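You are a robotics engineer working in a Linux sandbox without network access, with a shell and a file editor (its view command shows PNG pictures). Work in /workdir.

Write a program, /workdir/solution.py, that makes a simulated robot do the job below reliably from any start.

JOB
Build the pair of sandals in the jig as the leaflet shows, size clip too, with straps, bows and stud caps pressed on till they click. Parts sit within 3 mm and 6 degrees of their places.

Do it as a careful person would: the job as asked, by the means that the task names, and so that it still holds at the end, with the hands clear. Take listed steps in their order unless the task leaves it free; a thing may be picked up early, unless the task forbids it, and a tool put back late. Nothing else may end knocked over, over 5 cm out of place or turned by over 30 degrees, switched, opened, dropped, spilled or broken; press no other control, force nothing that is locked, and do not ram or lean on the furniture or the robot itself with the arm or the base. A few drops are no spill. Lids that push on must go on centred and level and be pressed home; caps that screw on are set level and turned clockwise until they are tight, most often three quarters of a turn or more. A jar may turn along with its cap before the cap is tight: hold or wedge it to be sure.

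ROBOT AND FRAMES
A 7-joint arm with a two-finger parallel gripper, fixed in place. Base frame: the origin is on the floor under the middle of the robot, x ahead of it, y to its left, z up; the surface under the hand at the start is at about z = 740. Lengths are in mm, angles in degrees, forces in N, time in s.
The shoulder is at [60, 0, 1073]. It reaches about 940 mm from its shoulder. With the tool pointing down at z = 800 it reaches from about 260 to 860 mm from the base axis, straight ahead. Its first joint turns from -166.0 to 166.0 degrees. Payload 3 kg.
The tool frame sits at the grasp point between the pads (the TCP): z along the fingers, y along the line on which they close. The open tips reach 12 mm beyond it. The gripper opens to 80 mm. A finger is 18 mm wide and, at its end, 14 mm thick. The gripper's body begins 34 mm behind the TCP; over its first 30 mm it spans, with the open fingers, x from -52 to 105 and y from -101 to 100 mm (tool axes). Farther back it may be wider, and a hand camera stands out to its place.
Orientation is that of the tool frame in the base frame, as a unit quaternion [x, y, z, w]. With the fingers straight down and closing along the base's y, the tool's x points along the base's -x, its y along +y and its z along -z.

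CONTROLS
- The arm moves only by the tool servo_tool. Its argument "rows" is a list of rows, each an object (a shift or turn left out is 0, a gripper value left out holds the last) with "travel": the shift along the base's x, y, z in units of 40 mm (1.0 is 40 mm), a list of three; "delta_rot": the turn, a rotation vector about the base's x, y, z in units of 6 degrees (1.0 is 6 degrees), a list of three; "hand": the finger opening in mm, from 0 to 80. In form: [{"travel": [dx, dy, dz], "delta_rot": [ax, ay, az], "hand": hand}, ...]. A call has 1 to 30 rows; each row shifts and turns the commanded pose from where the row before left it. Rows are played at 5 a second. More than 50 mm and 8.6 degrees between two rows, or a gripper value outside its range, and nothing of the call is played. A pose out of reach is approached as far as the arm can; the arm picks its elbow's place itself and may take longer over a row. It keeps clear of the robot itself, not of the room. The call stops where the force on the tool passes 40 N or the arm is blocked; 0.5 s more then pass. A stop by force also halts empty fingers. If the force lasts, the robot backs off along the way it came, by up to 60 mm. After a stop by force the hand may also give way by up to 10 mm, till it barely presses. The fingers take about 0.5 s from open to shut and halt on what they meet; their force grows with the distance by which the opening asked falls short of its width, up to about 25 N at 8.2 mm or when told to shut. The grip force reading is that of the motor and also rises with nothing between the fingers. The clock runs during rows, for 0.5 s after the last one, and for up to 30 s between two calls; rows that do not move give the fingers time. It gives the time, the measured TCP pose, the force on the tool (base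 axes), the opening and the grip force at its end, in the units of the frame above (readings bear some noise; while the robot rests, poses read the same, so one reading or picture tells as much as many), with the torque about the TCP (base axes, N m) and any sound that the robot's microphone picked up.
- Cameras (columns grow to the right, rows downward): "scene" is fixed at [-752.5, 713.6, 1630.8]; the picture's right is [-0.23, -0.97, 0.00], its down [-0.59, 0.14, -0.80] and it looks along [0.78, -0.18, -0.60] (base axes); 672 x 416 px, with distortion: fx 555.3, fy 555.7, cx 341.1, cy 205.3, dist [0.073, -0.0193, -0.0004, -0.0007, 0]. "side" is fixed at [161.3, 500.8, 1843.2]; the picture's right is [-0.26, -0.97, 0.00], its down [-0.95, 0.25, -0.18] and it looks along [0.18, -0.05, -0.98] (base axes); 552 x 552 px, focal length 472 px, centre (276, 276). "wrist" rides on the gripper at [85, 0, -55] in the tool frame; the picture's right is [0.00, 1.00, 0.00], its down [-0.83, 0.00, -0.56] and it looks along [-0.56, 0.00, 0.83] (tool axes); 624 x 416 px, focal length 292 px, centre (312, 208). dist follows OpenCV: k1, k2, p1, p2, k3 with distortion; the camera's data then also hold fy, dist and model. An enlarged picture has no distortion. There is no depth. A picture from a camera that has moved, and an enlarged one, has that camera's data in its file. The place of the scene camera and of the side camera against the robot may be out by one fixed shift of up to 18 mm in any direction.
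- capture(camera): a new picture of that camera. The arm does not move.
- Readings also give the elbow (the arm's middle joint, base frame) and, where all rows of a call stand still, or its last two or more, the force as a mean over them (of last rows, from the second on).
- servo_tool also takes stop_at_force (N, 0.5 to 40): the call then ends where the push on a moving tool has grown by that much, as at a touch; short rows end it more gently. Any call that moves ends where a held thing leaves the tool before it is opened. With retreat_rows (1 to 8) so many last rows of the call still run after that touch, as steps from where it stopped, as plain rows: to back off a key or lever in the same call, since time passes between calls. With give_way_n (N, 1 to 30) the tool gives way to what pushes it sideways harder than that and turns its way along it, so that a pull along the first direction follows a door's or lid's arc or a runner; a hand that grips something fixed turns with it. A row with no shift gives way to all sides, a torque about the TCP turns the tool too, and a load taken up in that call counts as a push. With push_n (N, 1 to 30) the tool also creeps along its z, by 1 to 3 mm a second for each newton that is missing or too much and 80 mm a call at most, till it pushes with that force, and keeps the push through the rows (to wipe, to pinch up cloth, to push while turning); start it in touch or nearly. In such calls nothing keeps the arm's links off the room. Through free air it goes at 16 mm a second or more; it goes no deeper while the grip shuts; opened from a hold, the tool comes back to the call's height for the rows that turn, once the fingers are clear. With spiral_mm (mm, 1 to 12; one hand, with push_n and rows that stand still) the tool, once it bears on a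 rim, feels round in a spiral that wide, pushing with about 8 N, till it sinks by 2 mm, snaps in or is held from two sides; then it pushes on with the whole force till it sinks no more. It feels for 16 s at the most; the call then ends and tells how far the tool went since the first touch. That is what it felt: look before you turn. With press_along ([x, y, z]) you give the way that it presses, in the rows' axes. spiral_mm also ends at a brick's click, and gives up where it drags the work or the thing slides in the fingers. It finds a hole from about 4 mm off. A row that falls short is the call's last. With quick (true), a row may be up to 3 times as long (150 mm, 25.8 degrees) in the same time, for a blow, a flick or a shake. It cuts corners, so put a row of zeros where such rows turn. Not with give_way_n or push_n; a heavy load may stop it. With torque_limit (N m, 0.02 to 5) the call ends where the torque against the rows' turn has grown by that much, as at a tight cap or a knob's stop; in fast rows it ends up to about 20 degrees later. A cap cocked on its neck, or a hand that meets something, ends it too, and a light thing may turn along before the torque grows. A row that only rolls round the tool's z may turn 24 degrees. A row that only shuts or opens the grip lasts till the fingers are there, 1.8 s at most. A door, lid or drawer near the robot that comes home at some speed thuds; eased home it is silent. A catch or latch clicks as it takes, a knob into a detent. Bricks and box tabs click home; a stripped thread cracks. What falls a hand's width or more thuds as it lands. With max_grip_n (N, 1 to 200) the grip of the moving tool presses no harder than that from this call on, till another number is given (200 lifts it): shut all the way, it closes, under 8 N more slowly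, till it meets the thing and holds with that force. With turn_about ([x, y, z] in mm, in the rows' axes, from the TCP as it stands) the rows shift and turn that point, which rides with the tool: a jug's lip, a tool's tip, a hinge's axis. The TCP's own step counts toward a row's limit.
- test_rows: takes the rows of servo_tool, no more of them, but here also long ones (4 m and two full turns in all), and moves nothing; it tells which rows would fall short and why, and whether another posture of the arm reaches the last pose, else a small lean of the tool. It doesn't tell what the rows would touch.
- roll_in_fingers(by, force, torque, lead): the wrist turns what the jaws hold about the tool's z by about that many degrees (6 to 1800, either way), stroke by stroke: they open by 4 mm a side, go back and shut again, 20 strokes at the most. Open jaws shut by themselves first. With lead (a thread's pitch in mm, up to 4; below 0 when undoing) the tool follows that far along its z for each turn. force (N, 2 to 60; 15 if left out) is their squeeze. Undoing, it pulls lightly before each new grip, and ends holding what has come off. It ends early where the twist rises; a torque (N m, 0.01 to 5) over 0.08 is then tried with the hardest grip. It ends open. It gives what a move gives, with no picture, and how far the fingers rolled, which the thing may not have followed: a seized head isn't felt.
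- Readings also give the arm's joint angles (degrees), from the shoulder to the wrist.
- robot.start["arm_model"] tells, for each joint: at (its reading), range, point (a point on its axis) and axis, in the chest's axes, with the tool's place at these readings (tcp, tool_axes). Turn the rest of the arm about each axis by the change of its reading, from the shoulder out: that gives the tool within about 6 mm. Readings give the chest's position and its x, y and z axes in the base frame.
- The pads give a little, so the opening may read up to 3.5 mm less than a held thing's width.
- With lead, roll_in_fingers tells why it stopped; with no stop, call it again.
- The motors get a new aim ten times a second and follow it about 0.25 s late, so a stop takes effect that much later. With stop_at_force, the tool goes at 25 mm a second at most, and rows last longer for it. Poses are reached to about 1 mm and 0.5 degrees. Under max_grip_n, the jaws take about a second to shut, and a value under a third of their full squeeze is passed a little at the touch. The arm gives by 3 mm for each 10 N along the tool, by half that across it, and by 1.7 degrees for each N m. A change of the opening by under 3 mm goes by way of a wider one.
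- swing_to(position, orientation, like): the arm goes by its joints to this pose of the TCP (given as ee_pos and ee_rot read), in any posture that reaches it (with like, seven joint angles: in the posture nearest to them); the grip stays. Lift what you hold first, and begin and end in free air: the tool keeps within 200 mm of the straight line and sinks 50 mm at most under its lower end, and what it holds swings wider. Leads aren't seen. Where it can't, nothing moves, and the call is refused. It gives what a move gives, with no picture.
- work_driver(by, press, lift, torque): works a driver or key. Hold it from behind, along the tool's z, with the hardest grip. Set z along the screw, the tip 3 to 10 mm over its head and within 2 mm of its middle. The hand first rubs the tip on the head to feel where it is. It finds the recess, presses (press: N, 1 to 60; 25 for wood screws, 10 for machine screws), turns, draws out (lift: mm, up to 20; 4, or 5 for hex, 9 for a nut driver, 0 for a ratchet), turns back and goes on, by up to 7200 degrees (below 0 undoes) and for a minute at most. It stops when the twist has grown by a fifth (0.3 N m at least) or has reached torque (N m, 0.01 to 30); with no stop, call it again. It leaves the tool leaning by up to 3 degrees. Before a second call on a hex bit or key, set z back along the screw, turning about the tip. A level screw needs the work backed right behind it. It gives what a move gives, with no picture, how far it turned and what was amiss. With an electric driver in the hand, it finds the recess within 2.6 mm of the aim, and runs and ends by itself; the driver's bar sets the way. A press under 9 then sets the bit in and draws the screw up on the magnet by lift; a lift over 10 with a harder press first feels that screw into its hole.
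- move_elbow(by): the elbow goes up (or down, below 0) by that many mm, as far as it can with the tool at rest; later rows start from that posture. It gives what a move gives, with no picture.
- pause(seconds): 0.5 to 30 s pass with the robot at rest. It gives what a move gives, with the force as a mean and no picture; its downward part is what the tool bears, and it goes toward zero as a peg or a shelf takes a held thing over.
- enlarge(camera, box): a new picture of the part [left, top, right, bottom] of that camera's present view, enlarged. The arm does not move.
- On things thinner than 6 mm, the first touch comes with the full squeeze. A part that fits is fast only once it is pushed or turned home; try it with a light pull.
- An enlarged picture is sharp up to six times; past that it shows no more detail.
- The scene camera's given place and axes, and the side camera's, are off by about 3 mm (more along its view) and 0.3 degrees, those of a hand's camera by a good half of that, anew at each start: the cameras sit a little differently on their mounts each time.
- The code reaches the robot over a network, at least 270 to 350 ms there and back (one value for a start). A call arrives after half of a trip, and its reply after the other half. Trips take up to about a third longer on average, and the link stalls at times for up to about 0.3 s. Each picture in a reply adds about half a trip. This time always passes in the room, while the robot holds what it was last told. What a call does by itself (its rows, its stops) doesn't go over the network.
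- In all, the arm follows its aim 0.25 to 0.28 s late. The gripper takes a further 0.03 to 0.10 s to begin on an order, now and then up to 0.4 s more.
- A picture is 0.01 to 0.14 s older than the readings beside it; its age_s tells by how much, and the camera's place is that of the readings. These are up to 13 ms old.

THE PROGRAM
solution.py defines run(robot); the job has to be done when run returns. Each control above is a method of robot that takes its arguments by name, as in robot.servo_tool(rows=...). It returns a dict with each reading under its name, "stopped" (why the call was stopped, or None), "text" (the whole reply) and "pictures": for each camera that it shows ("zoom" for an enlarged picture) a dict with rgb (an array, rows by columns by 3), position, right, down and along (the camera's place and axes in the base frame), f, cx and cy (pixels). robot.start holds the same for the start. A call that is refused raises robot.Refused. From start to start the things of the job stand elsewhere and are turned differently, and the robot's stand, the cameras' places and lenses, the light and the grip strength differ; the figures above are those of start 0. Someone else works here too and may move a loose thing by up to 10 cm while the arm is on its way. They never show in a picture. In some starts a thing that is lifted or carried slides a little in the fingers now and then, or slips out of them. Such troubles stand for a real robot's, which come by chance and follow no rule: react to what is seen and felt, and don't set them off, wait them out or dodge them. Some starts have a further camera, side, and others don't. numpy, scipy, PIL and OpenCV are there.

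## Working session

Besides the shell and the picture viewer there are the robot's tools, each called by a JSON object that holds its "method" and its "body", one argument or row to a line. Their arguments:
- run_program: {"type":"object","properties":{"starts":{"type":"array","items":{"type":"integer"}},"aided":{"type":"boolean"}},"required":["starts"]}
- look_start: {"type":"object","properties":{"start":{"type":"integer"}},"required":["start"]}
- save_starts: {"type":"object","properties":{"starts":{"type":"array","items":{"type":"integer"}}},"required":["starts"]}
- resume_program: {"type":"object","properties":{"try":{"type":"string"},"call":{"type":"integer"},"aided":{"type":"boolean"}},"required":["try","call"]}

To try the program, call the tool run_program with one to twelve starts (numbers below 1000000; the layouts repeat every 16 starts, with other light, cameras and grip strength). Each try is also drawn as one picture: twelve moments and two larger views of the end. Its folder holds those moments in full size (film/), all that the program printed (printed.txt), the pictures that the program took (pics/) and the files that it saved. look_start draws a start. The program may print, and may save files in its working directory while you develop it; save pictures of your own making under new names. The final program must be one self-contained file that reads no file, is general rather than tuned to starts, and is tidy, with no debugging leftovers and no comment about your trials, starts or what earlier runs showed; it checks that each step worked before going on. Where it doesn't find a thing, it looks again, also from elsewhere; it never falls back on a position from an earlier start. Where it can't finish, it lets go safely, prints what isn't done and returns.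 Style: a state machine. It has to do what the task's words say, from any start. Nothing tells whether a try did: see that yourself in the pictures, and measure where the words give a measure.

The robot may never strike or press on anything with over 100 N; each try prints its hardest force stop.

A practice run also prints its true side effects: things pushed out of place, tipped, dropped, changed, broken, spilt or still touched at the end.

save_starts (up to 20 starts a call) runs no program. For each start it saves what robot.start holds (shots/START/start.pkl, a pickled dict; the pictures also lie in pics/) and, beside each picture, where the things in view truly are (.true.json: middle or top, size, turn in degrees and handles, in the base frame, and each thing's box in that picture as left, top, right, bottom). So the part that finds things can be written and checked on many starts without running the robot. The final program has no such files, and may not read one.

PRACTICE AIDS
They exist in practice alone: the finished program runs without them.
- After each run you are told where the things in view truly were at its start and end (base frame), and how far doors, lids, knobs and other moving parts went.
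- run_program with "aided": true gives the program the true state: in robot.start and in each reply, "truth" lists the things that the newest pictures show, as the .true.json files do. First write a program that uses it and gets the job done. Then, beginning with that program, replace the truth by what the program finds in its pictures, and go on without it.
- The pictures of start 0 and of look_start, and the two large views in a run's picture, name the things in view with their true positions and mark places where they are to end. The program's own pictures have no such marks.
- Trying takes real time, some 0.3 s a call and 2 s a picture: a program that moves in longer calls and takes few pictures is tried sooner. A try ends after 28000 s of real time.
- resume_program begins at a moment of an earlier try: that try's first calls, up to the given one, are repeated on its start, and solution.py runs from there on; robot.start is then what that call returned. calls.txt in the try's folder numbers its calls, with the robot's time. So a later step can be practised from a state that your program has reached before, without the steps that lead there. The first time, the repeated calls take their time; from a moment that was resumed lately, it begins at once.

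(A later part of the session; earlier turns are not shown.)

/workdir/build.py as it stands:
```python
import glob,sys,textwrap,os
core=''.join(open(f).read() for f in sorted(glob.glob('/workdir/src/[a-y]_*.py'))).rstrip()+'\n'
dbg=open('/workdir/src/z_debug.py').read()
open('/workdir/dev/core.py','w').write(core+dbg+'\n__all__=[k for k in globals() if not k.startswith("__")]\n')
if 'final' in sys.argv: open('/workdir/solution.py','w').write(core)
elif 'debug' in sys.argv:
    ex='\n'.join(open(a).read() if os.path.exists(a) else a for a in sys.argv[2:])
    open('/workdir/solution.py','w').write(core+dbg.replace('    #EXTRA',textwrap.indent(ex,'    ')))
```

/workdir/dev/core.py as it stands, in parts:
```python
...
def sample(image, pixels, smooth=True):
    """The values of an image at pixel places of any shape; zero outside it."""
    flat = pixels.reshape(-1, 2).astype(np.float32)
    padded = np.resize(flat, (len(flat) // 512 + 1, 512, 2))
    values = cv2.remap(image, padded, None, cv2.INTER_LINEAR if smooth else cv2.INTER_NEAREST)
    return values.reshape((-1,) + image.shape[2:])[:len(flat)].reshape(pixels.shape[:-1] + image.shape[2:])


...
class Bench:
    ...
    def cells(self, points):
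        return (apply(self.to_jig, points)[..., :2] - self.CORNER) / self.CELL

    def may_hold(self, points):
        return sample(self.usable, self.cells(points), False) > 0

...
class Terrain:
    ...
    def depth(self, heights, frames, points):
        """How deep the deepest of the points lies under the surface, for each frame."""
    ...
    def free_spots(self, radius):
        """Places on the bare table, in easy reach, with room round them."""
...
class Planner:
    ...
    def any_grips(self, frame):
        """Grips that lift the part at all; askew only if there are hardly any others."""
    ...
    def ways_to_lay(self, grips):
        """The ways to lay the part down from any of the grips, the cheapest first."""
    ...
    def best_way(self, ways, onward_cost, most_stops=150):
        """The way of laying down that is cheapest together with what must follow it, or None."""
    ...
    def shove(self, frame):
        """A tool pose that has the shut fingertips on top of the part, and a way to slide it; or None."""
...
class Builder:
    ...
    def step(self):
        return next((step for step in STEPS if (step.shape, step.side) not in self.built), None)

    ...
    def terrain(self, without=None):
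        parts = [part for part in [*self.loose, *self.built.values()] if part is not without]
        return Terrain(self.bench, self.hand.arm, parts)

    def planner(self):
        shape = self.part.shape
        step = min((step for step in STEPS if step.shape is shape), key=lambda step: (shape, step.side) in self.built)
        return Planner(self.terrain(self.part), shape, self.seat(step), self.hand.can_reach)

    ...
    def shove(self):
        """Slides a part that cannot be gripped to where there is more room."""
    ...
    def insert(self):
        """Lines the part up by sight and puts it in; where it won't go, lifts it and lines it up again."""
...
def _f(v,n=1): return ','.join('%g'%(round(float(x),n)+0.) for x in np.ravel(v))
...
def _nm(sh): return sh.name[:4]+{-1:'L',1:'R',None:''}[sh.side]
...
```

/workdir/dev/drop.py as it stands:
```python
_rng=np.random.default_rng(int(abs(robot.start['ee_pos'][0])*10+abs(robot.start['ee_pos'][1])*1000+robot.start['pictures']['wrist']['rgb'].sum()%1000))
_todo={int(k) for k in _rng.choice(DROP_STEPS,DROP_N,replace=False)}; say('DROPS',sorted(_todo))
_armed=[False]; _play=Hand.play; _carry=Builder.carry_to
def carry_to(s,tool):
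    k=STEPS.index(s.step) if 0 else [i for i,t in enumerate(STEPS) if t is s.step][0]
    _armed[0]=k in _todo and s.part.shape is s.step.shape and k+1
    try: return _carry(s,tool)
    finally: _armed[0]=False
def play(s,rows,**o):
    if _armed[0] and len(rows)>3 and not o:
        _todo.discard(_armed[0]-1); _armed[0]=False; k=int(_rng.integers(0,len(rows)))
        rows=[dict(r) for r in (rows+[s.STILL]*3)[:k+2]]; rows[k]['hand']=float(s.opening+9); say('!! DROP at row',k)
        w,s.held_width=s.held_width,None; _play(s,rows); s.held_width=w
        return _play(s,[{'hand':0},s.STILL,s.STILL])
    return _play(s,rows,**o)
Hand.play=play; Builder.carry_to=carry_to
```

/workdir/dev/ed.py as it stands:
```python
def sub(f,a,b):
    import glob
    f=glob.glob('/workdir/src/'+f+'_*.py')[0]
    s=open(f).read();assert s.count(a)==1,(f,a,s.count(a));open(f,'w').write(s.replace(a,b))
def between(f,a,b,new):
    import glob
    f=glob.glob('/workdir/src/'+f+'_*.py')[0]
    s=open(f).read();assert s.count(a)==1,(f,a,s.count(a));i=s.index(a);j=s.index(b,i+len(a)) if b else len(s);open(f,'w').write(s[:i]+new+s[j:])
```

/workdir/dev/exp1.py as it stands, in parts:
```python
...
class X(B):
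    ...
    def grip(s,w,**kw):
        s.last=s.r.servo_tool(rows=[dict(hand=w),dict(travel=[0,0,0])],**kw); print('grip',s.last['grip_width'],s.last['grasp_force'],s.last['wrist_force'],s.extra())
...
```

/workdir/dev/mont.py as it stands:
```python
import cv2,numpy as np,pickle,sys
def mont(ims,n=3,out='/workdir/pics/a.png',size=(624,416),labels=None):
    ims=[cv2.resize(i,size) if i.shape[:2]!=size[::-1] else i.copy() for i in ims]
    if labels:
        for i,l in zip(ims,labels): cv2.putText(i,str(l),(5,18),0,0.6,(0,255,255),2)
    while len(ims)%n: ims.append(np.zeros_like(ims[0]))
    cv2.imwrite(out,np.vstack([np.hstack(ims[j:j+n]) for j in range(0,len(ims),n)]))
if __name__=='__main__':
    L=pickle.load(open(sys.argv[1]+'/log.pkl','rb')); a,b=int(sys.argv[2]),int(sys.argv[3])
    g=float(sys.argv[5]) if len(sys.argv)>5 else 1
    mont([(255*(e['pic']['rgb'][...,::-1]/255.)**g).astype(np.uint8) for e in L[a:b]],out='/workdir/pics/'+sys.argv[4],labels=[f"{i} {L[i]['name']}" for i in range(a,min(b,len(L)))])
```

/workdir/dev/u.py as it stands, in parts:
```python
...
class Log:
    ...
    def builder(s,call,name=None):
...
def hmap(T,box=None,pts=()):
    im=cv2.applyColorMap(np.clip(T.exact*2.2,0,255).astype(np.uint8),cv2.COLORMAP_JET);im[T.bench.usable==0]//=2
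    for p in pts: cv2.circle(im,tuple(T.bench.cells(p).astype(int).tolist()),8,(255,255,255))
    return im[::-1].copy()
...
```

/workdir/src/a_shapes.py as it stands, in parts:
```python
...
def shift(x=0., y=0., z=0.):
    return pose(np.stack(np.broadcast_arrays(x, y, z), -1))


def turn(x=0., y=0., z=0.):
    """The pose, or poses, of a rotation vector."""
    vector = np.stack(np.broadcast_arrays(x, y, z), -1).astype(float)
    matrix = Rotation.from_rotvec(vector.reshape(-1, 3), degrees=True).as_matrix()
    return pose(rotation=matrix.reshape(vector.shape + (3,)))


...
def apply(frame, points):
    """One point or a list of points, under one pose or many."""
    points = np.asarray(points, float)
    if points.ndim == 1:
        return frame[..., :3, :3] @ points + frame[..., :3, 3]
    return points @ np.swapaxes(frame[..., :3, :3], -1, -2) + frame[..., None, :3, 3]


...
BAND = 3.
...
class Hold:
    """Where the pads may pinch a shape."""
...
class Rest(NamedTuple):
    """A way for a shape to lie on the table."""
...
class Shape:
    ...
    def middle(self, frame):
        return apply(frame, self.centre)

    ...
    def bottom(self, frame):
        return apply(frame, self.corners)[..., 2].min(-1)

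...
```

```bash
cd /workdir && cat > /tmp/e1.py <<'E'
import sys; sys.path.insert(0,'dev')
from ed import *
between('a',"    for start, end in np.array([path[-5:-3]","    rests = [Rest(), Rest(x=88",'''    x, z = max(path, key=sum)
    holds += [Hold(90, (sign * x, 0, z), BAND + 1.5, 20, False, 20, cant=-45 * sign) for sign in (-1, 1)]
    holds += [Hold(90, (0, 0, top + 2.4), 8, 24, False, 14, cant=90)]
''')
E
python3 /tmp/e1.py && python3 build.py && cd dev && cat > t_x.py <<'E'
"""share of random resting poses near the leaflet from which there is no first grip"""
from u import *
names=sys.argv[1].split(','); N=int(sys.argv[2])
for r in sys.argv[3:]:
    L=Log(r); done=set()
    for e in L.states:
        if e['name']!='PICK': continue
        b=L.builder(e['call'],'PICK'); sh=b.part.shape
        if sh.name[:4].strip() not in names or b.step.shape is not sh or sh in done: continue
        rng=np.random.default_rng(1); done.add(sh); P=b.planner(); o=[]; t=time.time(); used={}
        dist=cv2.distanceTransform((b.bench.leaflet==0).astype(np.uint8),cv2.DIST_L2,5)*2
        for k in range(N):
            s=k%len(sh.rests)
            while 1:
                T=b.bench.jig@shift(rng.uniform(-380,380),rng.uniform(-220,240))@turn(z=rng.uniform(0,360))@sh.rests[s]; T=shift(z=b.bench.table-sh.bottom(T))@T
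                if P.terrain.depth(P.terrain.exact,T[None],sh.skin)[0]<1 and b.bench.may_hold(sh.middle(T)): break
            G=P.any_grips(T); w=P.best_way(P.ways_to_lay(G[:6]),lambda s:0)
            if not w: o.append('%d(%s|%d)g%d%s'%(s,_f(apply(b.bench.to_jig,sh.middle(T))[:2],0),sample(dist,b.bench.cells(sh.middle(T))),len(G),'' if P.shove(T) else 'NOSHOVE'))
            else: n=sh.holds.index(w.grip.hold); used[n]=used.get(n,0)+1
        print(r,_nm(sh),len(o),'of',N,dict(sorted(used.items())),' '.join(o),'%.0fs'%(time.time()-t),flush=True)
E
(OMP_NUM_THREADS=1 timeout 560 python3 t_x.py toe,inst,heel,bow,stud,size 80 032_start58 > /tmp/a.txt 2>&1 & OMP_NUM_THREADS=1 timeout 560 python3 t_x.py toe,inst,heel,bow,stud,size 80 032_start56 > /tmp/b.txt 2>&1; wait); cat /tmp/a.txt /tmp/b.txt
```

```text
032_start58 toe  9 of 80 {0: 32, 1: 7, 2: 12, 3: 7, 4: 4, 5: 4, 6: 2, 7: 2, 8: 1} 0(-359,127|129)g0 0(275,183|94)g0 0(-323,223|80)g0NOSHOVE 1(-275,210|32)g0NOSHOVE 1(-196,142|42)g0 2(-308,187|67)g0NOSHOVE 2(-255,148|37)g0 0(-323,181|83)g0NOSHOVE 2(-269,238|27)g0NOSHOVE 19s
032_start58 inst 10 of 80 {0: 32, 1: 7, 2: 14, 3: 3, 4: 6, 5: 3, 6: 2, 7: 2, 8: 1} 0(-359,127|129)g0 0(-268,157|37)g0 2(-340,219|97)g0NOSHOVE 1(-275,204|33)g0NOSHOVE 2(-308,180|68)g0 1(-344,162|107)g0NOSHOVE 1(-276,203|35)g0NOSHOVE 2(-270,245|26)g0NOSHOVE 0(-350,133|120)g0 1(-309,217|67)g0NOSHOVE 19s
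032_start58 heel 10 of 80 {0: 18, 1: 6, 2: 3, 3: 4, 4: 17, 5: 18, 6: 1, 7: 1, 8: 2} 0(-366,155|131)g0NOSHOVE 1(-319,208|77)g0NOSHOVE 2(-275,215|32)g0NOSHOVE 3(-323,172|84)g0 1(-312,191|71)g0NOSHOVE 2(-376,135|145)g0NOSHOVE 4(-309,245|65)g0NOSHOVE 0(-316,210|74)g0NOSHOVE 0(-66,165|25)g0 4(-360,246|116)g0NOSHOVE 15s
032_start58 bow 25 of 80 {0: 32, 1: 10, 2: 2, 3: 3, 4: 4, 5: 4} 0(-359,127|129)g0 1(-124,144|43)g0 0(-167,3|182)g0 1(-239,-186|367)g0 1(172,165|38)g0 1(-188,132|51)g0 1(60,167|30)g0 1(209,19|190)g0 1(76,154|43)g0 1(271,121|119)g0 0(-323,223|80)g0NOSHOVE 1(-291,-10|202)g0 1(-275,227|33)g0NOSHOVE 1(-213,139|44)g0 1(150,167|35)g0 1(244,-5|220)g0 1(-25,151|41)g0 2(48,180|15)g0 1(-253,116|69)g0 1(-138,104|82)g0 1(225,10|201)g0 2(-308,198|68)g0NOSHOVE 1(108,-57|257)g0 1(13,-156|350)g0 1(-205,-205|388)g0 21s
032_start58 stud 27 of 80 {0: 53} 0(-359,127|129)g0NOSHOVE 1(-124,145|43)g0 1(-239,-186|367)g0 1(173,165|38)g0 2(352,-151|387)g0 1(-188,132|51)g0 1(60,167|30)g0 1(10,143|51)g0 1(-147,-43|229)g0 2(-107,75|112)g0 0(189,-16|221)g0 1(-89,149|41)g0 1(-324,228|82)g0NOSHOVE 1(-258,11|174)g0 1(116,53|146)g0 0(-275,233|33)g0NOSHOVE 0(187,-162|366)g0 1(-212,139|44)g0 1(150,167|35)g0 1(90,-109|308)g0 0(111,-92|291)g0 2(138,-18|219)g0 1(-25,152|41)g0 2(48,180|15)g0 1(-249,198|8)g0NOSHOVE 1(298,122|140)g0 2(-275,-25|213)g0 23s
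032_start58 size 28 of 80 {0: 23, 1: 22, 2: 4, 3: 3} 0(-359,127|129)g0NOSHOVE 1(-123,145|43)g0 2(-41,-154|346)g0 0(351,113|187)g0 1(7,-162|355)g0 2(-270,151|43)g0 1(-187,132|52)g0 3(-9,-122|316)g0 1(210,18|191)g0 0(189,-16|221)g0 2(76,146|52)g0 3(-323,223|80)g0NOSHOVE 2(-222,-28|209)g0 1(-290,-12|203)g0 2(107,65|135)g0 0(-275,233|33)g0NOSHOVE 3(187,-162|366)g0 1(320,19|229)g0 2(-252,8|176)g0 2(-48,-165|357)g0 1(-225,5|177)g0 3(111,-92|291)g0 1(141,-12|213)g0 2(-189,-41|225)g0 0(47,180|15)g0 2(-262,116|70)g0 2(-361,-150|355)g0 3(-137,99|88)g0 17s
032_start56 toe  6 of 80 {0: 27, 1: 10, 2: 14, 3: 3, 4: 7, 5: 9, 6: 2, 7: 1, 8: 1} 1(64,166|46)g0 0(234,142|66)g0 1(309,200|36)g0 0(-50,181|35)g0 1(386,201|113)g0NOSHOVE 0(298,196|26)g0 19s
032_start56 inst 2 of 80 {0: 31, 1: 5, 2: 11, 3: 4, 4: 11, 5: 7, 6: 3, 7: 2, 8: 4} 0(278,201|8)g0 1(389,196|117)g0NOSHOVE 17s
032_start56 heel 8 of 80 {0: 21, 1: 7, 2: 3, 3: 4, 4: 15, 5: 15, 6: 4, 7: 1, 8: 2} 0(319,160|65)g0 2(-276,258|126)g0 0(390,195|118)g0NOSHOVE 3(325,185|55)g0 4(377,159|112)g0 2(357,191|86)g0 3(330,204|57)g0 3(398,172|130)g0NOSHOVE 14s
032_start56 bow 24 of 80 {0: 28, 1: 15, 2: 1, 3: 2, 4: 5, 5: 5} 2(275,183|24)g0 1(172,165|44)g0 0(248,187|20)g0 1(-188,132|93)g0 1(60,167|45)g0 0(144,10|199)g0 1(-5,-126|339)g0 1(-232,234|82)g0 1(340,149|88)g0 1(-291,-10|266)g0 0(129,99|113)g0 1(-256,-12|250)g0 1(337,148|86)g0 1(244,-5|212)g0 1(141,-13|223)g0 0(47,180|33)g0 1(323,173|59)g0 1(154,111|99)g0 2(295,197|23)g0 1(331,178|63)g0 1(-133,209|8)g0 0(331,195|59)g0 1(108,-57|269)g0 1(166,1|208)g0 18s
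032_start56 stud 25 of 80 {0: 55} 1(349,119|116)g0 0(275,183|24)g0 1(244,190|17)g0 1(-115,28|189)g0 2(150,-161|370)g0 1(147,5|204)g0 2(-9,-122|336)g0 1(359,-34|258)g0 0(-107,75|142)g0 1(194,-18|227)g0 1(340,149|88)g0 1(287,-32|242)g0 1(134,96|115)g0 1(150,167|43)g0 1(90,-109|321)g0 2(111,-92|303)g0 1(141,-13|222)g0 1(323,173|60)g0 0(41,206|8)g0NOSHOVE 1(-253,116|143)g0 2(-161,223|11)g0 1(292,192|23)g0 0(327,182|57)g0 1(224,96|112)g0 1(85,111|100)g0 22s
032_start56 size 24 of 80 {0: 34, 1: 18, 2: 2, 3: 2} 0(249,-32|239)g0 1(349,120|115)g0 2(268,184|23)g0 2(245,181|26)g0 1(-114,28|190)g0 0(144,10|199)g0 1(-4,-127|340)g0 1(195,-18|228)g0 2(-258,20|222)g0 1(116,52|159)g0 1(288,-33|244)g0 2(-288,-2|258)g0 1(337,147|87)g0 2(109,-99|310)g0 1(54,178|35)g0 2(319,181|51)g0 0(41,206|8)g0NOSHOVE 1(-252,117|142)g0 2(-162,230|11)g0 0(295,197|23)g0 1(305,-26|240)g0 2(331,187|61)g0 1(86,110|101)g0 3(331,195|59)g0NOSHOVE 15s
```

```bash
cd /workdir && (cd dev && timeout 550 python3 t_plan.py 2>&1 | cut -c1-200 | tail -20 | grep -i -E "none|error|no |Trace"); python3 build.py debug "DROP_STEPS=range(6,17); DROP_N=4" dev/drop.py
```

```text
(no output)
```

{"method": "run_program", "body": {
  "starts": [57,56,58,60,62,63],
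  "aided": true
}}

```text
start 57: the program ran to its end; ended at 1816 s after 1004 calls; force stops 0; side effects: none; picture: runs/033_start57/film.png
truly, at the start (base frame, mm): rubber outsole middle [418.0, 297.0, 772.0], turned -44.0 degrees; cork midsole middle [123.0, 594.0, 766.0], turned -38.0 degrees; pink footbed middle [549.0, 173.0, 762.0], turned -44.0 degrees; rubber outsole middle [194.0, 539.0, 772.0], turned -38.0 degrees; cork midsole middle [483.0, 235.0, 766.0], turned -44.0 degrees; pink footbed middle [52.0, 650.0, 762.0], turned -38.0 degrees; size clip middle [529.0, 509.0, 747.0], turned -172.0 degrees; heel strap middle [117.0, 812.0, 748.0], turned -14.0 degrees; instep strap middle [235.0, 698.0, 774.0], turned -45.0 degrees; toe strap middle [303.0, 770.0, 762.0], turned 169.0 degrees; pink bow middle [240.0, 370.0, 745.0], turned 17.0 degrees; gold stud cap middle [524.0, 562.0, 746.0], turned 51.0 degrees; heel strap middle [690.0, 443.0, 748.0], turned -132.0 degrees; instep strap middle [604.0, 321.0, 774.0], turned -43.0 degrees; toe strap middle [397.0, 150.0, 762.0], turned -91.0 degrees; pink bow middle [300.0, 234.0, 745.0], turned -152.0 degrees
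truly, at the end (base frame, mm): rubber outsole middle [333.0, 500.0, 764.0], turned -44.0 degrees; cork midsole middle [334.0, 500.0, 765.0], turned -44.0 degrees; pink footbed middle [333.0, 500.0, 773.0], turned -44.0 degrees; rubber outsole middle [402.0, 433.0, 764.0], turned -46.0 degrees; cork midsole middle [402.0, 432.0, 765.0], turned -46.0 degrees; pink footbed middle [402.0, 432.0, 773.0], turned -46.0 degrees; size clip middle [282.0, 445.0, 810.0], turned -43.0 degrees; heel strap middle [295.0, 460.0, 788.0], turned -43.0 degrees; instep strap middle [332.0, 499.0, 790.0], turned -43.0 degrees; toe strap middle [358.0, 526.0, 784.0], turned -43.0 degrees; pink bow middle [358.0, 526.0, 808.0], turned 138.0 degrees; gold stud cap middle [401.0, 431.0, 821.0], turned 46.0 degrees; heel strap middle [363.0, 394.0, 788.0], turned -46.0 degrees; instep strap middle [401.0, 431.0, 790.0], turned -46.0 degrees; toe strap middle [427.0, 457.0, 784.0], turned -46.0 degrees; pink bow middle [427.0, 457.0, 808.0], turned 133.0 degrees
Both sandals are built.

start 56: the program ran to its end; ended at 1442 s after 803 calls; force stops 0; side effects: none; picture: runs/033_start56/film.png
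truly, at the start (base frame, mm): rubber outsole middle [598.0, 181.0, 772.0], turned -53.0 degrees; cork midsole middle [297.0, 488.0, 766.0], turned -45.0 degrees; pink footbed middle [706.0, 38.0, 762.0], turned -53.0 degrees; rubber outsole middle [361.0, 424.0, 772.0], turned -45.0 degrees; cork midsole middle [652.0, 110.0, 766.0], turned -53.0 degrees; pink footbed middle [233.0, 552.0, 762.0], turned -45.0 degrees; size clip middle [186.0, 449.0, 747.0], turned 161.0 degrees; heel strap middle [513.0, 681.0, 748.0], turned -39.0 degrees; instep strap middle [409.0, 610.0, 774.0], turned -46.0 degrees; toe strap middle [678.0, 454.0, 762.0], turned 62.0 degrees; pink bow middle [237.0, 392.0, 745.0], turned -103.0 degrees; gold stud cap middle [422.0, 215.0, 746.0], turned -25.0 degrees; heel strap middle [579.0, 555.0, 748.0], turned -145.0 degrees; instep strap middle [766.0, 227.0, 774.0], turned -47.0 degrees; toe strap middle [781.0, 346.0, 762.0], turned -85.0 degrees; pink bow middle [327.0, 302.0, 745.0], turned -89.0 degrees
truly, at the end (base frame, mm): rubber outsole middle [511.0, 395.0, 764.0], turned -45.0 degrees; cork midsole middle [511.0, 395.0, 765.0], turned -46.0 degrees; pink footbed middle [511.0, 395.0, 773.0], turned -46.0 degrees; rubber outsole middle [578.0, 325.0, 764.0], turned -46.0 degrees; cork midsole middle [579.0, 325.0, 765.0], turned -46.0 degrees; pink footbed middle [579.0, 326.0, 773.0], turned -46.0 degrees; size clip middle [186.0, 449.0, 747.0], turned 161.0 degrees; heel strap middle [539.0, 287.0, 788.0], turned -46.0 degrees; instep strap middle [510.0, 394.0, 790.0], turned -45.0 degrees; toe strap middle [536.0, 420.0, 784.0], turned 134.0 degrees; pink bow middle [577.0, 394.0, 761.0], turned -133.0 degrees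; gold stud cap middle [422.0, 215.0, 746.0], turned -25.0 degrees; heel strap middle [472.0, 357.0, 788.0], turned -46.0 degrees; instep strap middle [577.0, 324.0, 790.0], turned -46.0 degrees; toe strap middle [604.0, 350.0, 784.0], turned -46.0 degrees; pink bow middle [536.0, 420.0, 808.0], turned -46.0 degrees
Not done: right bow, left stud cap, right stud cap, left size clip

start 58: the program ran to its end; ended at 1736 s after 962 calls; force stops 0; side effects: none; picture: runs/033_start58/film.png
truly, at the start (base frame, mm): rubber outsole middle [416.0, 359.0, 772.0], turned -40.0 degrees; cork midsole middle [102.0, 667.0, 766.0], turned -57.0 degrees; pink footbed middle [553.0, 243.0, 762.0], turned -40.0 degrees; rubber outsole middle [151.0, 591.0, 772.0], turned -57.0 degrees; cork midsole middle [484.0, 301.0, 766.0], turned -40.0 degrees; pink footbed middle [53.0, 742.0, 762.0], turned -57.0 degrees; size clip middle [266.0, 448.0, 747.0], turned -125.0 degrees; heel strap middle [269.0, 794.0, 756.0], turned -30.0 degrees; instep strap middle [235.0, 769.0, 774.0], turned -45.0 degrees; toe strap middle [353.0, 744.0, 762.0], turned 165.0 degrees; pink bow middle [294.0, 409.0, 745.0], turned 51.0 degrees; gold stud cap middle [214.0, 447.0, 746.0], turned 12.0 degrees; heel strap middle [677.0, 497.0, 748.0], turned 16.0 degrees; instep strap middle [619.0, 402.0, 774.0], turned -45.0 degrees; toe strap middle [737.0, 475.0, 762.0], turned -146.0 degrees; pink bow middle [530.0, 579.0, 745.0], turned 44.0 degrees
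truly, at the end (base frame, mm): rubber outsole middle [334.0, 571.0, 764.0], turned -46.0 degrees; cork midsole middle [334.0, 572.0, 765.0], turned -46.0 degrees; pink footbed middle [334.0, 572.0, 773.0], turned -46.0 degrees; rubber outsole middle [403.0, 503.0, 764.0], turned -45.0 degrees; cork midsole middle [403.0, 503.0, 765.0], turned -45.0 degrees; pink footbed middle [402.0, 503.0, 773.0], turned -45.0 degrees; size clip middle [280.0, 519.0, 810.0], turned 135.0 degrees; heel strap middle [294.0, 533.0, 788.0], turned -46.0 degrees; instep strap middle [332.0, 570.0, 790.0], turned -46.0 degrees; toe strap middle [359.0, 596.0, 784.0], turned 134.0 degrees; pink bow middle [427.0, 527.0, 808.0], turned 137.0 degrees; gold stud cap middle [401.0, 501.0, 821.0], turned -18.0 degrees; heel strap middle [364.0, 463.0, 788.0], turned -45.0 degrees; instep strap middle [401.0, 501.0, 790.0], turned 135.0 degrees; toe strap middle [427.0, 527.0, 784.0], turned -44.0 degrees; pink bow middle [359.0, 596.0, 808.0], turned 135.0 degrees
Both sandals are built.

start 60: the program ran to its end; ended at 1108 s after 573 calls; force stops 0; side effects: none; picture: runs/033_start60/film.png
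truly, at the start (base frame, mm): rubber outsole middle [551.0, 220.0, 772.0], turned -41.0 degrees; cork midsole middle [261.0, 533.0, 766.0], turned -43.0 degrees; pink footbed middle [687.0, 102.0, 762.0], turned -41.0 degrees; rubber outsole middle [326.0, 472.0, 772.0], turned -43.0 degrees; cork midsole middle [619.0, 161.0, 766.0], turned -41.0 degrees; pink footbed middle [195.0, 595.0, 762.0], turned -43.0 degrees; size clip middle [435.0, 234.0, 747.0], turned 144.0 degrees; heel strap middle [520.0, 597.0, 748.0], turned -15.0 degrees; instep strap middle [338.0, 656.0, 774.0], turned -46.0 degrees; toe strap middle [402.0, 699.0, 762.0], turned 83.0 degrees; pink bow middle [178.0, 437.0, 745.0], turned -112.0 degrees; gold stud cap middle [245.0, 366.0, 746.0], turned -176.0 degrees; heel strap middle [657.0, 442.0, 748.0], turned 179.0 degrees; instep strap middle [740.0, 264.0, 774.0], turned -46.0 degrees; toe strap middle [760.0, 379.0, 762.0], turned 118.0 degrees; pink bow middle [575.0, 546.0, 745.0], turned 85.0 degrees
truly, at the end (base frame, mm): rubber outsole middle [476.0, 430.0, 764.0], turned -45.0 degrees; cork midsole middle [477.0, 430.0, 765.0], turned -45.0 degrees; pink footbed middle [476.0, 431.0, 773.0], turned -45.0 degrees; rubber outsole middle [543.0, 363.0, 764.0], turned -44.0 degrees; cork midsole middle [543.0, 363.0, 765.0], turned -44.0 degrees; pink footbed middle [543.0, 363.0, 773.0], turned -44.0 degrees; size clip middle [435.0, 234.0, 747.0], turned 144.0 degrees; heel strap middle [520.0, 597.0, 748.0], turned -15.0 degrees; instep strap middle [475.0, 429.0, 790.0], turned -45.0 degrees; toe strap middle [501.0, 455.0, 784.0], turned 135.0 degrees; pink bow middle [178.0, 437.0, 745.0], turned -112.0 degrees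; gold stud cap middle [245.0, 366.0, 746.0], turned -176.0 degrees; heel strap middle [655.0, 444.0, 748.0], turned 173.0 degrees; instep strap middle [663.0, 423.0, 747.0], turned -56.0 degrees; toe strap middle [568.0, 388.0, 784.0], turned 135.0 degrees; pink bow middle [575.0, 546.0, 745.0], turned 85.0 degrees
Not done: right instep strap, left heel strap, right heel strap, left bow, right bow, left stud cap, right stud cap, left size clip

start 62: the program ran to its end; ended at 1858 s after 987 calls; force stops 0; side effects: none; picture: runs/033_start62/film.png
truly, at the start (base frame, mm): rubber outsole middle [265.0, 323.0, 772.0], turned -45.0 degrees; cork midsole middle [-29.0, 683.0, 766.0], turned -44.0 degrees; pink footbed middle [392.0, 196.0, 762.0], turned -45.0 degrees; rubber outsole middle [36.0, 621.0, 772.0], turned -44.0 degrees; cork midsole middle [328.0, 260.0, 766.0], turned -45.0 degrees; pink footbed middle [-95.0, 745.0, 762.0], turned -44.0 degrees; size clip middle [354.0, 571.0, 747.0], turned -54.0 degrees; heel strap middle [251.0, 642.0, 755.0], turned -40.0 degrees; instep strap middle [130.0, 810.0, 774.0], turned -27.0 degrees; toe strap middle [64.0, 479.0, 762.0], turned -26.0 degrees; pink bow middle [-26.0, 538.0, 745.0], turned 55.0 degrees; gold stud cap middle [361.0, 661.0, 746.0], turned 111.0 degrees; heel strap middle [585.0, 444.0, 748.0], turned -14.0 degrees; instep strap middle [433.0, 411.0, 774.0], turned -46.0 degrees; toe strap middle [516.0, 275.0, 762.0], turned -123.0 degrees; pink bow middle [391.0, 521.0, 745.0], turned -36.0 degrees
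truly, at the end (base frame, mm): rubber outsole middle [191.0, 571.0, 764.0], turned -44.0 degrees; cork midsole middle [191.0, 571.0, 765.0], turned -44.0 degrees; pink footbed middle [191.0, 571.0, 773.0], turned -44.0 degrees; rubber outsole middle [260.0, 502.0, 764.0], turned -46.0 degrees; cork midsole middle [259.0, 502.0, 765.0], turned -46.0 degrees; pink footbed middle [259.0, 502.0, 773.0], turned -46.0 degrees; size clip middle [137.0, 516.0, 810.0], turned 137.0 degrees; heel strap middle [152.0, 531.0, 788.0], turned -43.0 degrees; instep strap middle [189.0, 570.0, 790.0], turned 136.0 degrees; toe strap middle [215.0, 596.0, 784.0], turned -44.0 degrees; pink bow middle [215.0, 596.0, 808.0], turned -44.0 degrees; gold stud cap middle [258.0, 501.0, 821.0], turned 126.0 degrees; heel strap middle [220.0, 463.0, 788.0], turned -46.0 degrees; instep strap middle [258.0, 501.0, 790.0], turned -46.0 degrees; toe strap middle [285.0, 526.0, 784.0], turned -45.0 degrees; pink bow middle [285.0, 526.0, 808.0], turned -45.0 degrees
Both sandals are built.

start 63: the program ran to its end; ended at 1340 s after 643 calls; force stops 0; side effects: sandal heel r on the floor; picture: runs/033_start63/film.png
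truly, at the start (base frame, mm): rubber outsole middle [524.0, 241.0, 772.0], turned -41.0 degrees; cork midsole middle [219.0, 544.0, 766.0], turned -36.0 degrees; pink footbed middle [660.0, 123.0, 762.0], turned -41.0 degrees; rubber outsole middle [291.0, 491.0, 772.0], turned -36.0 degrees; cork midsole middle [592.0, 182.0, 766.0], turned -41.0 degrees; pink footbed middle [146.0, 597.0, 762.0], turned -36.0 degrees; size clip middle [354.0, 270.0, 747.0], turned -143.0 degrees; heel strap middle [384.0, 721.0, 748.0], turned 78.0 degrees; instep strap middle [345.0, 648.0, 774.0], turned -44.0 degrees; toe strap middle [304.0, 788.0, 762.0], turned -127.0 degrees; pink bow middle [335.0, 333.0, 745.0], turned -127.0 degrees; gold stud cap middle [130.0, 462.0, 746.0], turned 32.0 degrees; heel strap middle [600.0, 358.0, 756.0], turned 139.0 degrees; instep strap middle [721.0, 331.0, 774.0], turned -27.0 degrees; toe strap middle [605.0, 500.0, 762.0], turned 161.0 degrees; pink bow middle [387.0, 242.0, 745.0], turned -140.0 degrees
truly, at the end (base frame, mm): rubber outsole middle [440.0, 466.0, 764.0], turned -44.0 degrees; cork midsole middle [440.0, 466.0, 765.0], turned -44.0 degrees; pink footbed middle [440.0, 466.0, 773.0], turned -44.0 degrees; rubber outsole middle [507.0, 398.0, 764.0], turned -45.0 degrees; cork midsole middle [507.0, 398.0, 765.0], turned -45.0 degrees; pink footbed middle [507.0, 398.0, 773.0], turned -45.0 degrees; size clip middle [354.0, 270.0, 747.0], turned -143.0 degrees; heel strap middle [384.0, 721.0, 748.0], turned 78.0 degrees; instep strap middle [438.0, 465.0, 790.0], turned -44.0 degrees; toe strap middle [532.0, 423.0, 784.0], turned 135.0 degrees; pink bow middle [335.0, 333.0, 745.0], turned -127.0 degrees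; gold stud cap middle [130.0, 462.0, 746.0], turned 32.0 degrees; heel strap middle [872.0, -502.0, 25.0], turned 81.0 degrees; instep strap middle [506.0, 397.0, 790.0], turned -45.0 degrees; toe strap middle [464.0, 491.0, 784.0], turned 136.0 degrees; pink bow middle [387.0, 242.0, 745.0], turned -140.0 degrees
Not done: left heel strap, right heel strap, left bow, right bow, left stud cap, right stud cap, left size clip
```

```bash
cd /workdir; cat dev/l.sh; for r in 56 60 63; do echo == $r; dev/l.sh 033_start$r 34 | cut -c1-170; done
```

```text
#!/bin/bash
# l.sh run n : log after the last drop
f=/workdir/runs/$1/out.txt; k=$(grep -n "DROP at\|slipped" $f | tail -1 | cut -d: -f1); echo "== $1 drops $(grep -c slipped $f)"
tail -n +$k $f | grep -v "\] \(PICK\|CARRY\|INSERT\|RECOVER\)$" | sed 's/ LOCATE .* | / LOC /' | head -${2:-24} | cut -c1-${W:-120}
== 56
== 033_start56 drops 3
!! carry: the part slipped from the fingers
[c670 v177] SURVEY
  bow(0,48,24) size(-316,-190,8) stud(76,155,5) stud(16,-190,6) 
[c691 v187] LOC bow try 2 1294s
  -> bow 0.4,47.7,25.7/-89.6,0.1,179.8  bow:0.78 
  grip None  0s
!! There is no way to grip the bow as it lies.
[c697 v190] LOC bow try 3 1306s
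  -> bow 0.4,47.4,25.9/-89.8,0.1,179.9  bow:0.76 
  grip None  0s
!! There is no way to grip the bow as it lies.
[c703 v193] SHOVE
!! shove ('3,61,40', '0,44,0')
[c711 v193] LOC bow try 4 1333s
  -> bow -0.1,46.4,25.5/91.1,0,178.3  bow:0.73 
[c718 v196] LOC bow try 5 1347s
  -> bow -0.2,46.3,25.8/-87.3,0,179.8  bow:0.74 
  grip None  0s
!! There is no way to grip the bow as it lies.
[c724 v199] SHOVE
!! shove None
[c724 v199] LOC bow try 6 1361s
  -> bow -0.1,46.4,25.8/-87.1,0,179.9  bow:0.78 
  grip None  0s
!! There is no way to grip the bow as it lies.
[c730 v202] SHOVE
!! shove None
[c730 v202] LOC bow try 7 1375s
  -> bow 0,46.4,25.6/-87.3,0,179.9  bow:0.82 
  grip None  0s
!! There is no way to grip the bow as it lies.
[c736 v205] SHOVE
!! shove None
[c736 v205] LOC bow try 8 1390s
== 60
== 033_start60 drops 1
!! carry: the part slipped from the fingers
[c365 v104] SURVEY
  heel(73,137,8)t49 heel(-134,150,8)t49 toe (56,45,38)t72 bow(-263,-205,7) bow(-59,153,5) size(62,-167,7) stud(-223,-199
[c386 v114] LOC toe strap try 2 684s
  -> toe  70.6,36.8,57.6/-171.8,0.1,152  toe :0.49 inst:0.41 heel:0.32 TRUTH d=-8.9,9.6,5.4 yaw 135.0 tilt 0
[c392 v117] LOC toe strap try 3 702s
  -> inst 64.6,23.2,11.5/98.6,0,0.1  toe :0.29 inst:0.48 heel:0.29 TRUTH d=91.7,56.1,-33 yaw -56.0 tilt 90
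[c398 v120] LOC instep strap try 4 710s
!! The instep strap is not where it was seen.
  -> inst 64.6,23.2,11.5/98.6,0,0.1  toe :0.18 inst:0.24 heel:0.15 TRUTH d=91.6,56.2,-33 yaw -56.0 tilt 90
[c404 v123] SURVEY
  heel(73,137,8)t49 heel(-134,150,8)t49 inst(37,54,30)t60 bow(-263,-205,7) bow(-59,153,5) size(62,-167,7) stud(-223,-199
[c424 v133] LOC instep strap try 6 759s
!! The instep strap is not where it was seen.
  -> inst 34.8,78.3,15.8/-30.7,54.3,30.5  toe :0.28 inst:0.25 heel:0.23 TRUTH d=89.4,14.8,-23.5 yaw -56.0 tilt 90
[c430 v136] SURVEY
  heel(73,137,8)t49 heel(-134,150,8)t49 toe (50,44,42)t73 bow(-263,-205,7) bow(-59,153,5) size(62,-167,7) stud(-223,-199
[c450 v146] LOC toe strap try 8 818s
  -> toe  61,31.3,50.4/178.2,-42.8,105.3  toe :0.71 inst:0.60 heel:0.15 TRUTH d=5.3,-5.4,-2.7 yaw 135.0 tilt 0
[c456 v149] LOC toe strap try 9 837s
!! The toe strap is not where it was seen.
  -> toe  61,31.3,50.4/178.2,-42.8,105.3  toe :0.00 inst:0.00 heel:0.00 TRUTH d=5.2,-5.3,-2.7 yaw 135.0 tilt 0
[c462 v152] SURVEY
  heel(73,137,8)t49 heel(-134,150,8)t49 heel(-28,11,40)t84 bow(-263,-205,7) bow(-59,153,5) size(62,-167,7) stud(-223,-19
[c482 v162] LOC heel strap try 11 899s
!! The heel strap is not where it was seen.
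  -> heel -38.4,-12,24.9/78.5,-55.2,80.3  toe :0.32 inst:0.25 heel:0.30 TRUTH d=157.8,19.8,-32.3 yaw 173.0 tilt 49
[c488 v165] SURVEY
  heel(73,137,8)t49 heel(-134,150,8)t49 toe (42,50,33)t59 bow(-263,-205,7) bow(-59,153,5) size(62,-167,7) stud(-223,-199
[c508 v175] LOC toe strap try 13 977s
!! The toe strap is not where it was seen.
  -> toe  39.3,69.4,21.3/-16.3,57.3,19.5  toe :0.31 inst:0.28 heel:0.30 TRUTH d=-6.1,-14.4,11 yaw 135.0 tilt 0
[c514 v178] SURVEY
  heel(73,137,8)t49 heel(-134,150,8)t49 inst(-73,11,38)t158 bow(-263,-205,7) bow(-59,153,5) size(62,-167,7) stud(-223,-1
== 63
== 033_start63 drops 1
!! lay_down: the part slipped from the fingers
[c406 v109] SURVEY
  heel(-268,141,7)t49 inst(67,32,35)t124 bow(-29,-168,5) bow(72,-195,6) size(29,-199,8) stud(324,-195,6) stud(-264,-222,
[c427 v119] LOC instep strap try 2 919s
!! The instep strap is not where it was seen.
  -> inst 80.3,13.3,51/156.2,-36.5,134.1  toe :0.36 inst:0.22 heel:0.39 TRUTH d=-37.5,-10,14.5 yaw -45.0 tilt 0
[c433 v122] SURVEY
  heel(-268,141,7)t49 toe (-72,43,32)t140 bow(-29,-168,5) bow(72,-195,6) size(29,-199,8) stud(324,-195,6) stud(-264,-222
[c453 v132] LOC toe strap try 4 998s
!! The toe strap is not where it was seen.
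  -> toe  -68,57,49.4/-107,2.4,139.9  toe :0.00 inst:0.00 heel:0.00 TRUTH d=10.4,-21.5,11.3 yaw 136.0 tilt 0
[c459 v135] SURVEY
  heel(-268,141,7)t49 inst(44,34,39)t146 bow(-29,-168,5) bow(72,-195,6) size(29,-199,8) stud(324,-195,6) stud(-264,-222,
[c479 v145] LOC instep strap try 6 1078s
  -> toe  69.2,37.9,30/-179.4,-37.7,76.1  toe :0.52 inst:0.28 heel:0.26 TRUTH d=0.1,0.9,9.6 yaw 135.0 tilt 0
  grip None  1s
!! There is no way to grip the toe strap as it lies.
[c485 v148] LOC toe strap try 7 1103s
!! The toe strap is not where it was seen.
  -> toe  69.2,37.9,30/-179.4,-37.7,76.1  toe :0.44 inst:0.27 heel:0.27 TRUTH d=0.1,0.9,9.6 yaw 135.0 tilt 0
[c491 v151] SURVEY
  heel(-268,141,7)t49 heel(-21,17,58)t67 bow(-29,-168,5) bow(72,-195,6) size(29,-199,8) stud(324,-195,6) stud(-264,-222,
[c511 v161] LOC heel strap try 9 1169s
!! The heel strap is not where it was seen.
  -> heel -19.1,-12,60.6/-141.3,58,-42.3  toe :0.22 inst:0.27 heel:0.26 TRUTH d=-87.4,262.5,-49.8 yaw 78.0 tilt 49
[c517 v164] SURVEY
  heel(-268,141,7)t49 toe (48,24,50)t120 bow(-29,-168,5) bow(72,-195,6) size(29,-199,8) stud(324,-195,6) stud(-264,-222,
[c537 v174] LOC toe strap try 11 1247s
!! The toe strap is not where it was seen.
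  -> toe  36.8,8.7,60.9/7.9,51.7,143.5  toe :0.40 inst:0.44 heel:0.30 TRUTH d=7.2,8.2,-6.1 yaw 135.0 tilt 0
[c543 v177] SURVEY
  heel(-268,141,7)t49 toe (52,-98,27)t143 bow(-29,-168,5) bow(72,-195,6) size(29,-199,8) stud(324,-195,6) stud(-264,-222
[c563 v187] LOC toe strap try 13 1322s
    elbow 567 60,52,-40,82,22,86,-24,251,225,1221 -> 38,44,-10,83,1,82,-12 286,162,1242 None
```

```bash
cd /workdir && grep -B5 -A3 "DROP at" runs/033_start63/out.txt | cut -c1-200; cat dev/mv.py; cd dev; python3 mv.py 033_start63 400 406; python3 mv.py 033_start56 703 711; python3 - <<'E'
from u import *
ims=[]
for r,c in(('033_start63',402),('033_start60',390),('033_start56',704)):
    L=Log(r); b=L.builder(c); T=b.terrain(); ims.append(hmap(T,pts=T.free_spots(45))[120:420,60:640])
mont(ims,2,size=(580,300))
E
```

```text
[c383 v104] LOCATE left heel strap | heel strap try 0 821s
  -> heel 143,11.3,1.9/-176.3,30.9,0  toe :0.23 inst:0.28 heel:0.76 
[c389 v107] PICK
  grip cost 9 hold 3 pad 0,4 lean 11 strain 0 VIA 4s
[c400 v108] LAY_DOWN
!! DROP at row 11
    c405 {'heard': 'thud'} F 0.3,-0.4,-0.4 w 0.0
!! lay_down: the part slipped from the fingers
[c405 v109] RECOVER
from u import *
L=Log(sys.argv[1]); a,b=map(int,sys.argv[2:4]); J=inv(L.jig)
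for e in L.E:
    if e['kind']=='move' and a<=e['call']<=b:
        r=e['read']; k=e['rows']; tot=np.sum([x.get('travel',[0,0,0]) for x in k['rows']],0)*40
        print('c%d'%e['call'],len(k['rows']),_f(J[:3,:3]@tot),{a:b for a,b in k.items() if a not in('rows','press_along')},'->',_f(apply(J,r['ee_pos'])),'F',_f(J[:3,:3]@r['wrist_force']),'w',r['grip_width'],r.get('heard') or '','STOP'*bool(r['stopped']),'M',_f(J[:3,:3]@r['ft_torque'],2),'t',r['clock'])
c400 7 0,0,16 {'stop_at_force': 14} -> 119.5,32.6,58.7 F -0.2,0.2,0.4 w 3.0   M 0.01,0.01,0.01 t 735.7
c404 13 132.2,-220,32.9 {} -> 252.3,-188,91 F -0.1,0.4,0.4 w 11.8   M 0.03,0.04,-0.04 t 740.5
c405 3 0,0,0 {} -> 252.1,-188,90.9 F 0.5,-0.1,-0.4 w 0.0 thud  M -0.01,0,-0.01 t 742.1
c406 8 0,0,40 {'stop_at_force': 20} -> 252.1,-187.8,131.7 F 0.5,-0.4,-0.8 w 0.0   M 0,0,-0.01 t 744.8
c705 2 0,0,0 {} -> 97.1,114.5,89.9 F 0.1,0,0.5 w 1.3   M 0.01,0.01,-0.02 t 1220.0
c706 23 -92.7,-54.4,9.1 {} -> 6.1,59.8,103.1 F 0.5,0.1,0.4 w 1.3   M 0.01,-0.01,-0.01 t 1225.4
c707 13 -2.1,0.6,-57 {'stop_at_force': 6} -> 3.2,59.4,45.5 F -0.6,-0.1,-0.3 w 1.3   M -0.02,0.01,-0.01 t 1228.9
c708 2 0.7,0.7,1 {} -> 3.8,60.2,46.9 F -0.1,-0.3,0.8 w 1.3   M -0.01,-0.01,-0.02 t 1230.1
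c709 21 0,0,-20 {'stop_at_force': 2.4} -> 3.8,61,38.8 F 0.6,-1,0.2 w 1.3  STOP M -0.02,0.02,0.01 t 1233.0
c710 19 0,43.8,-0.1 {'push_n': 3, 'stop_at_force': 12} -> 3.8,92.9,29.7 F -0.1,-0.8,0.8 w 1.4  STOP M -0.02,-0.01,-0.01 t 1236.8
c711 4 0,0.1,30 {} -> 4.4,94.5,59.5 F 1.3,-0.3,0.8 w 1.4   M 0.01,0.02,0.01 t 1238.4
```

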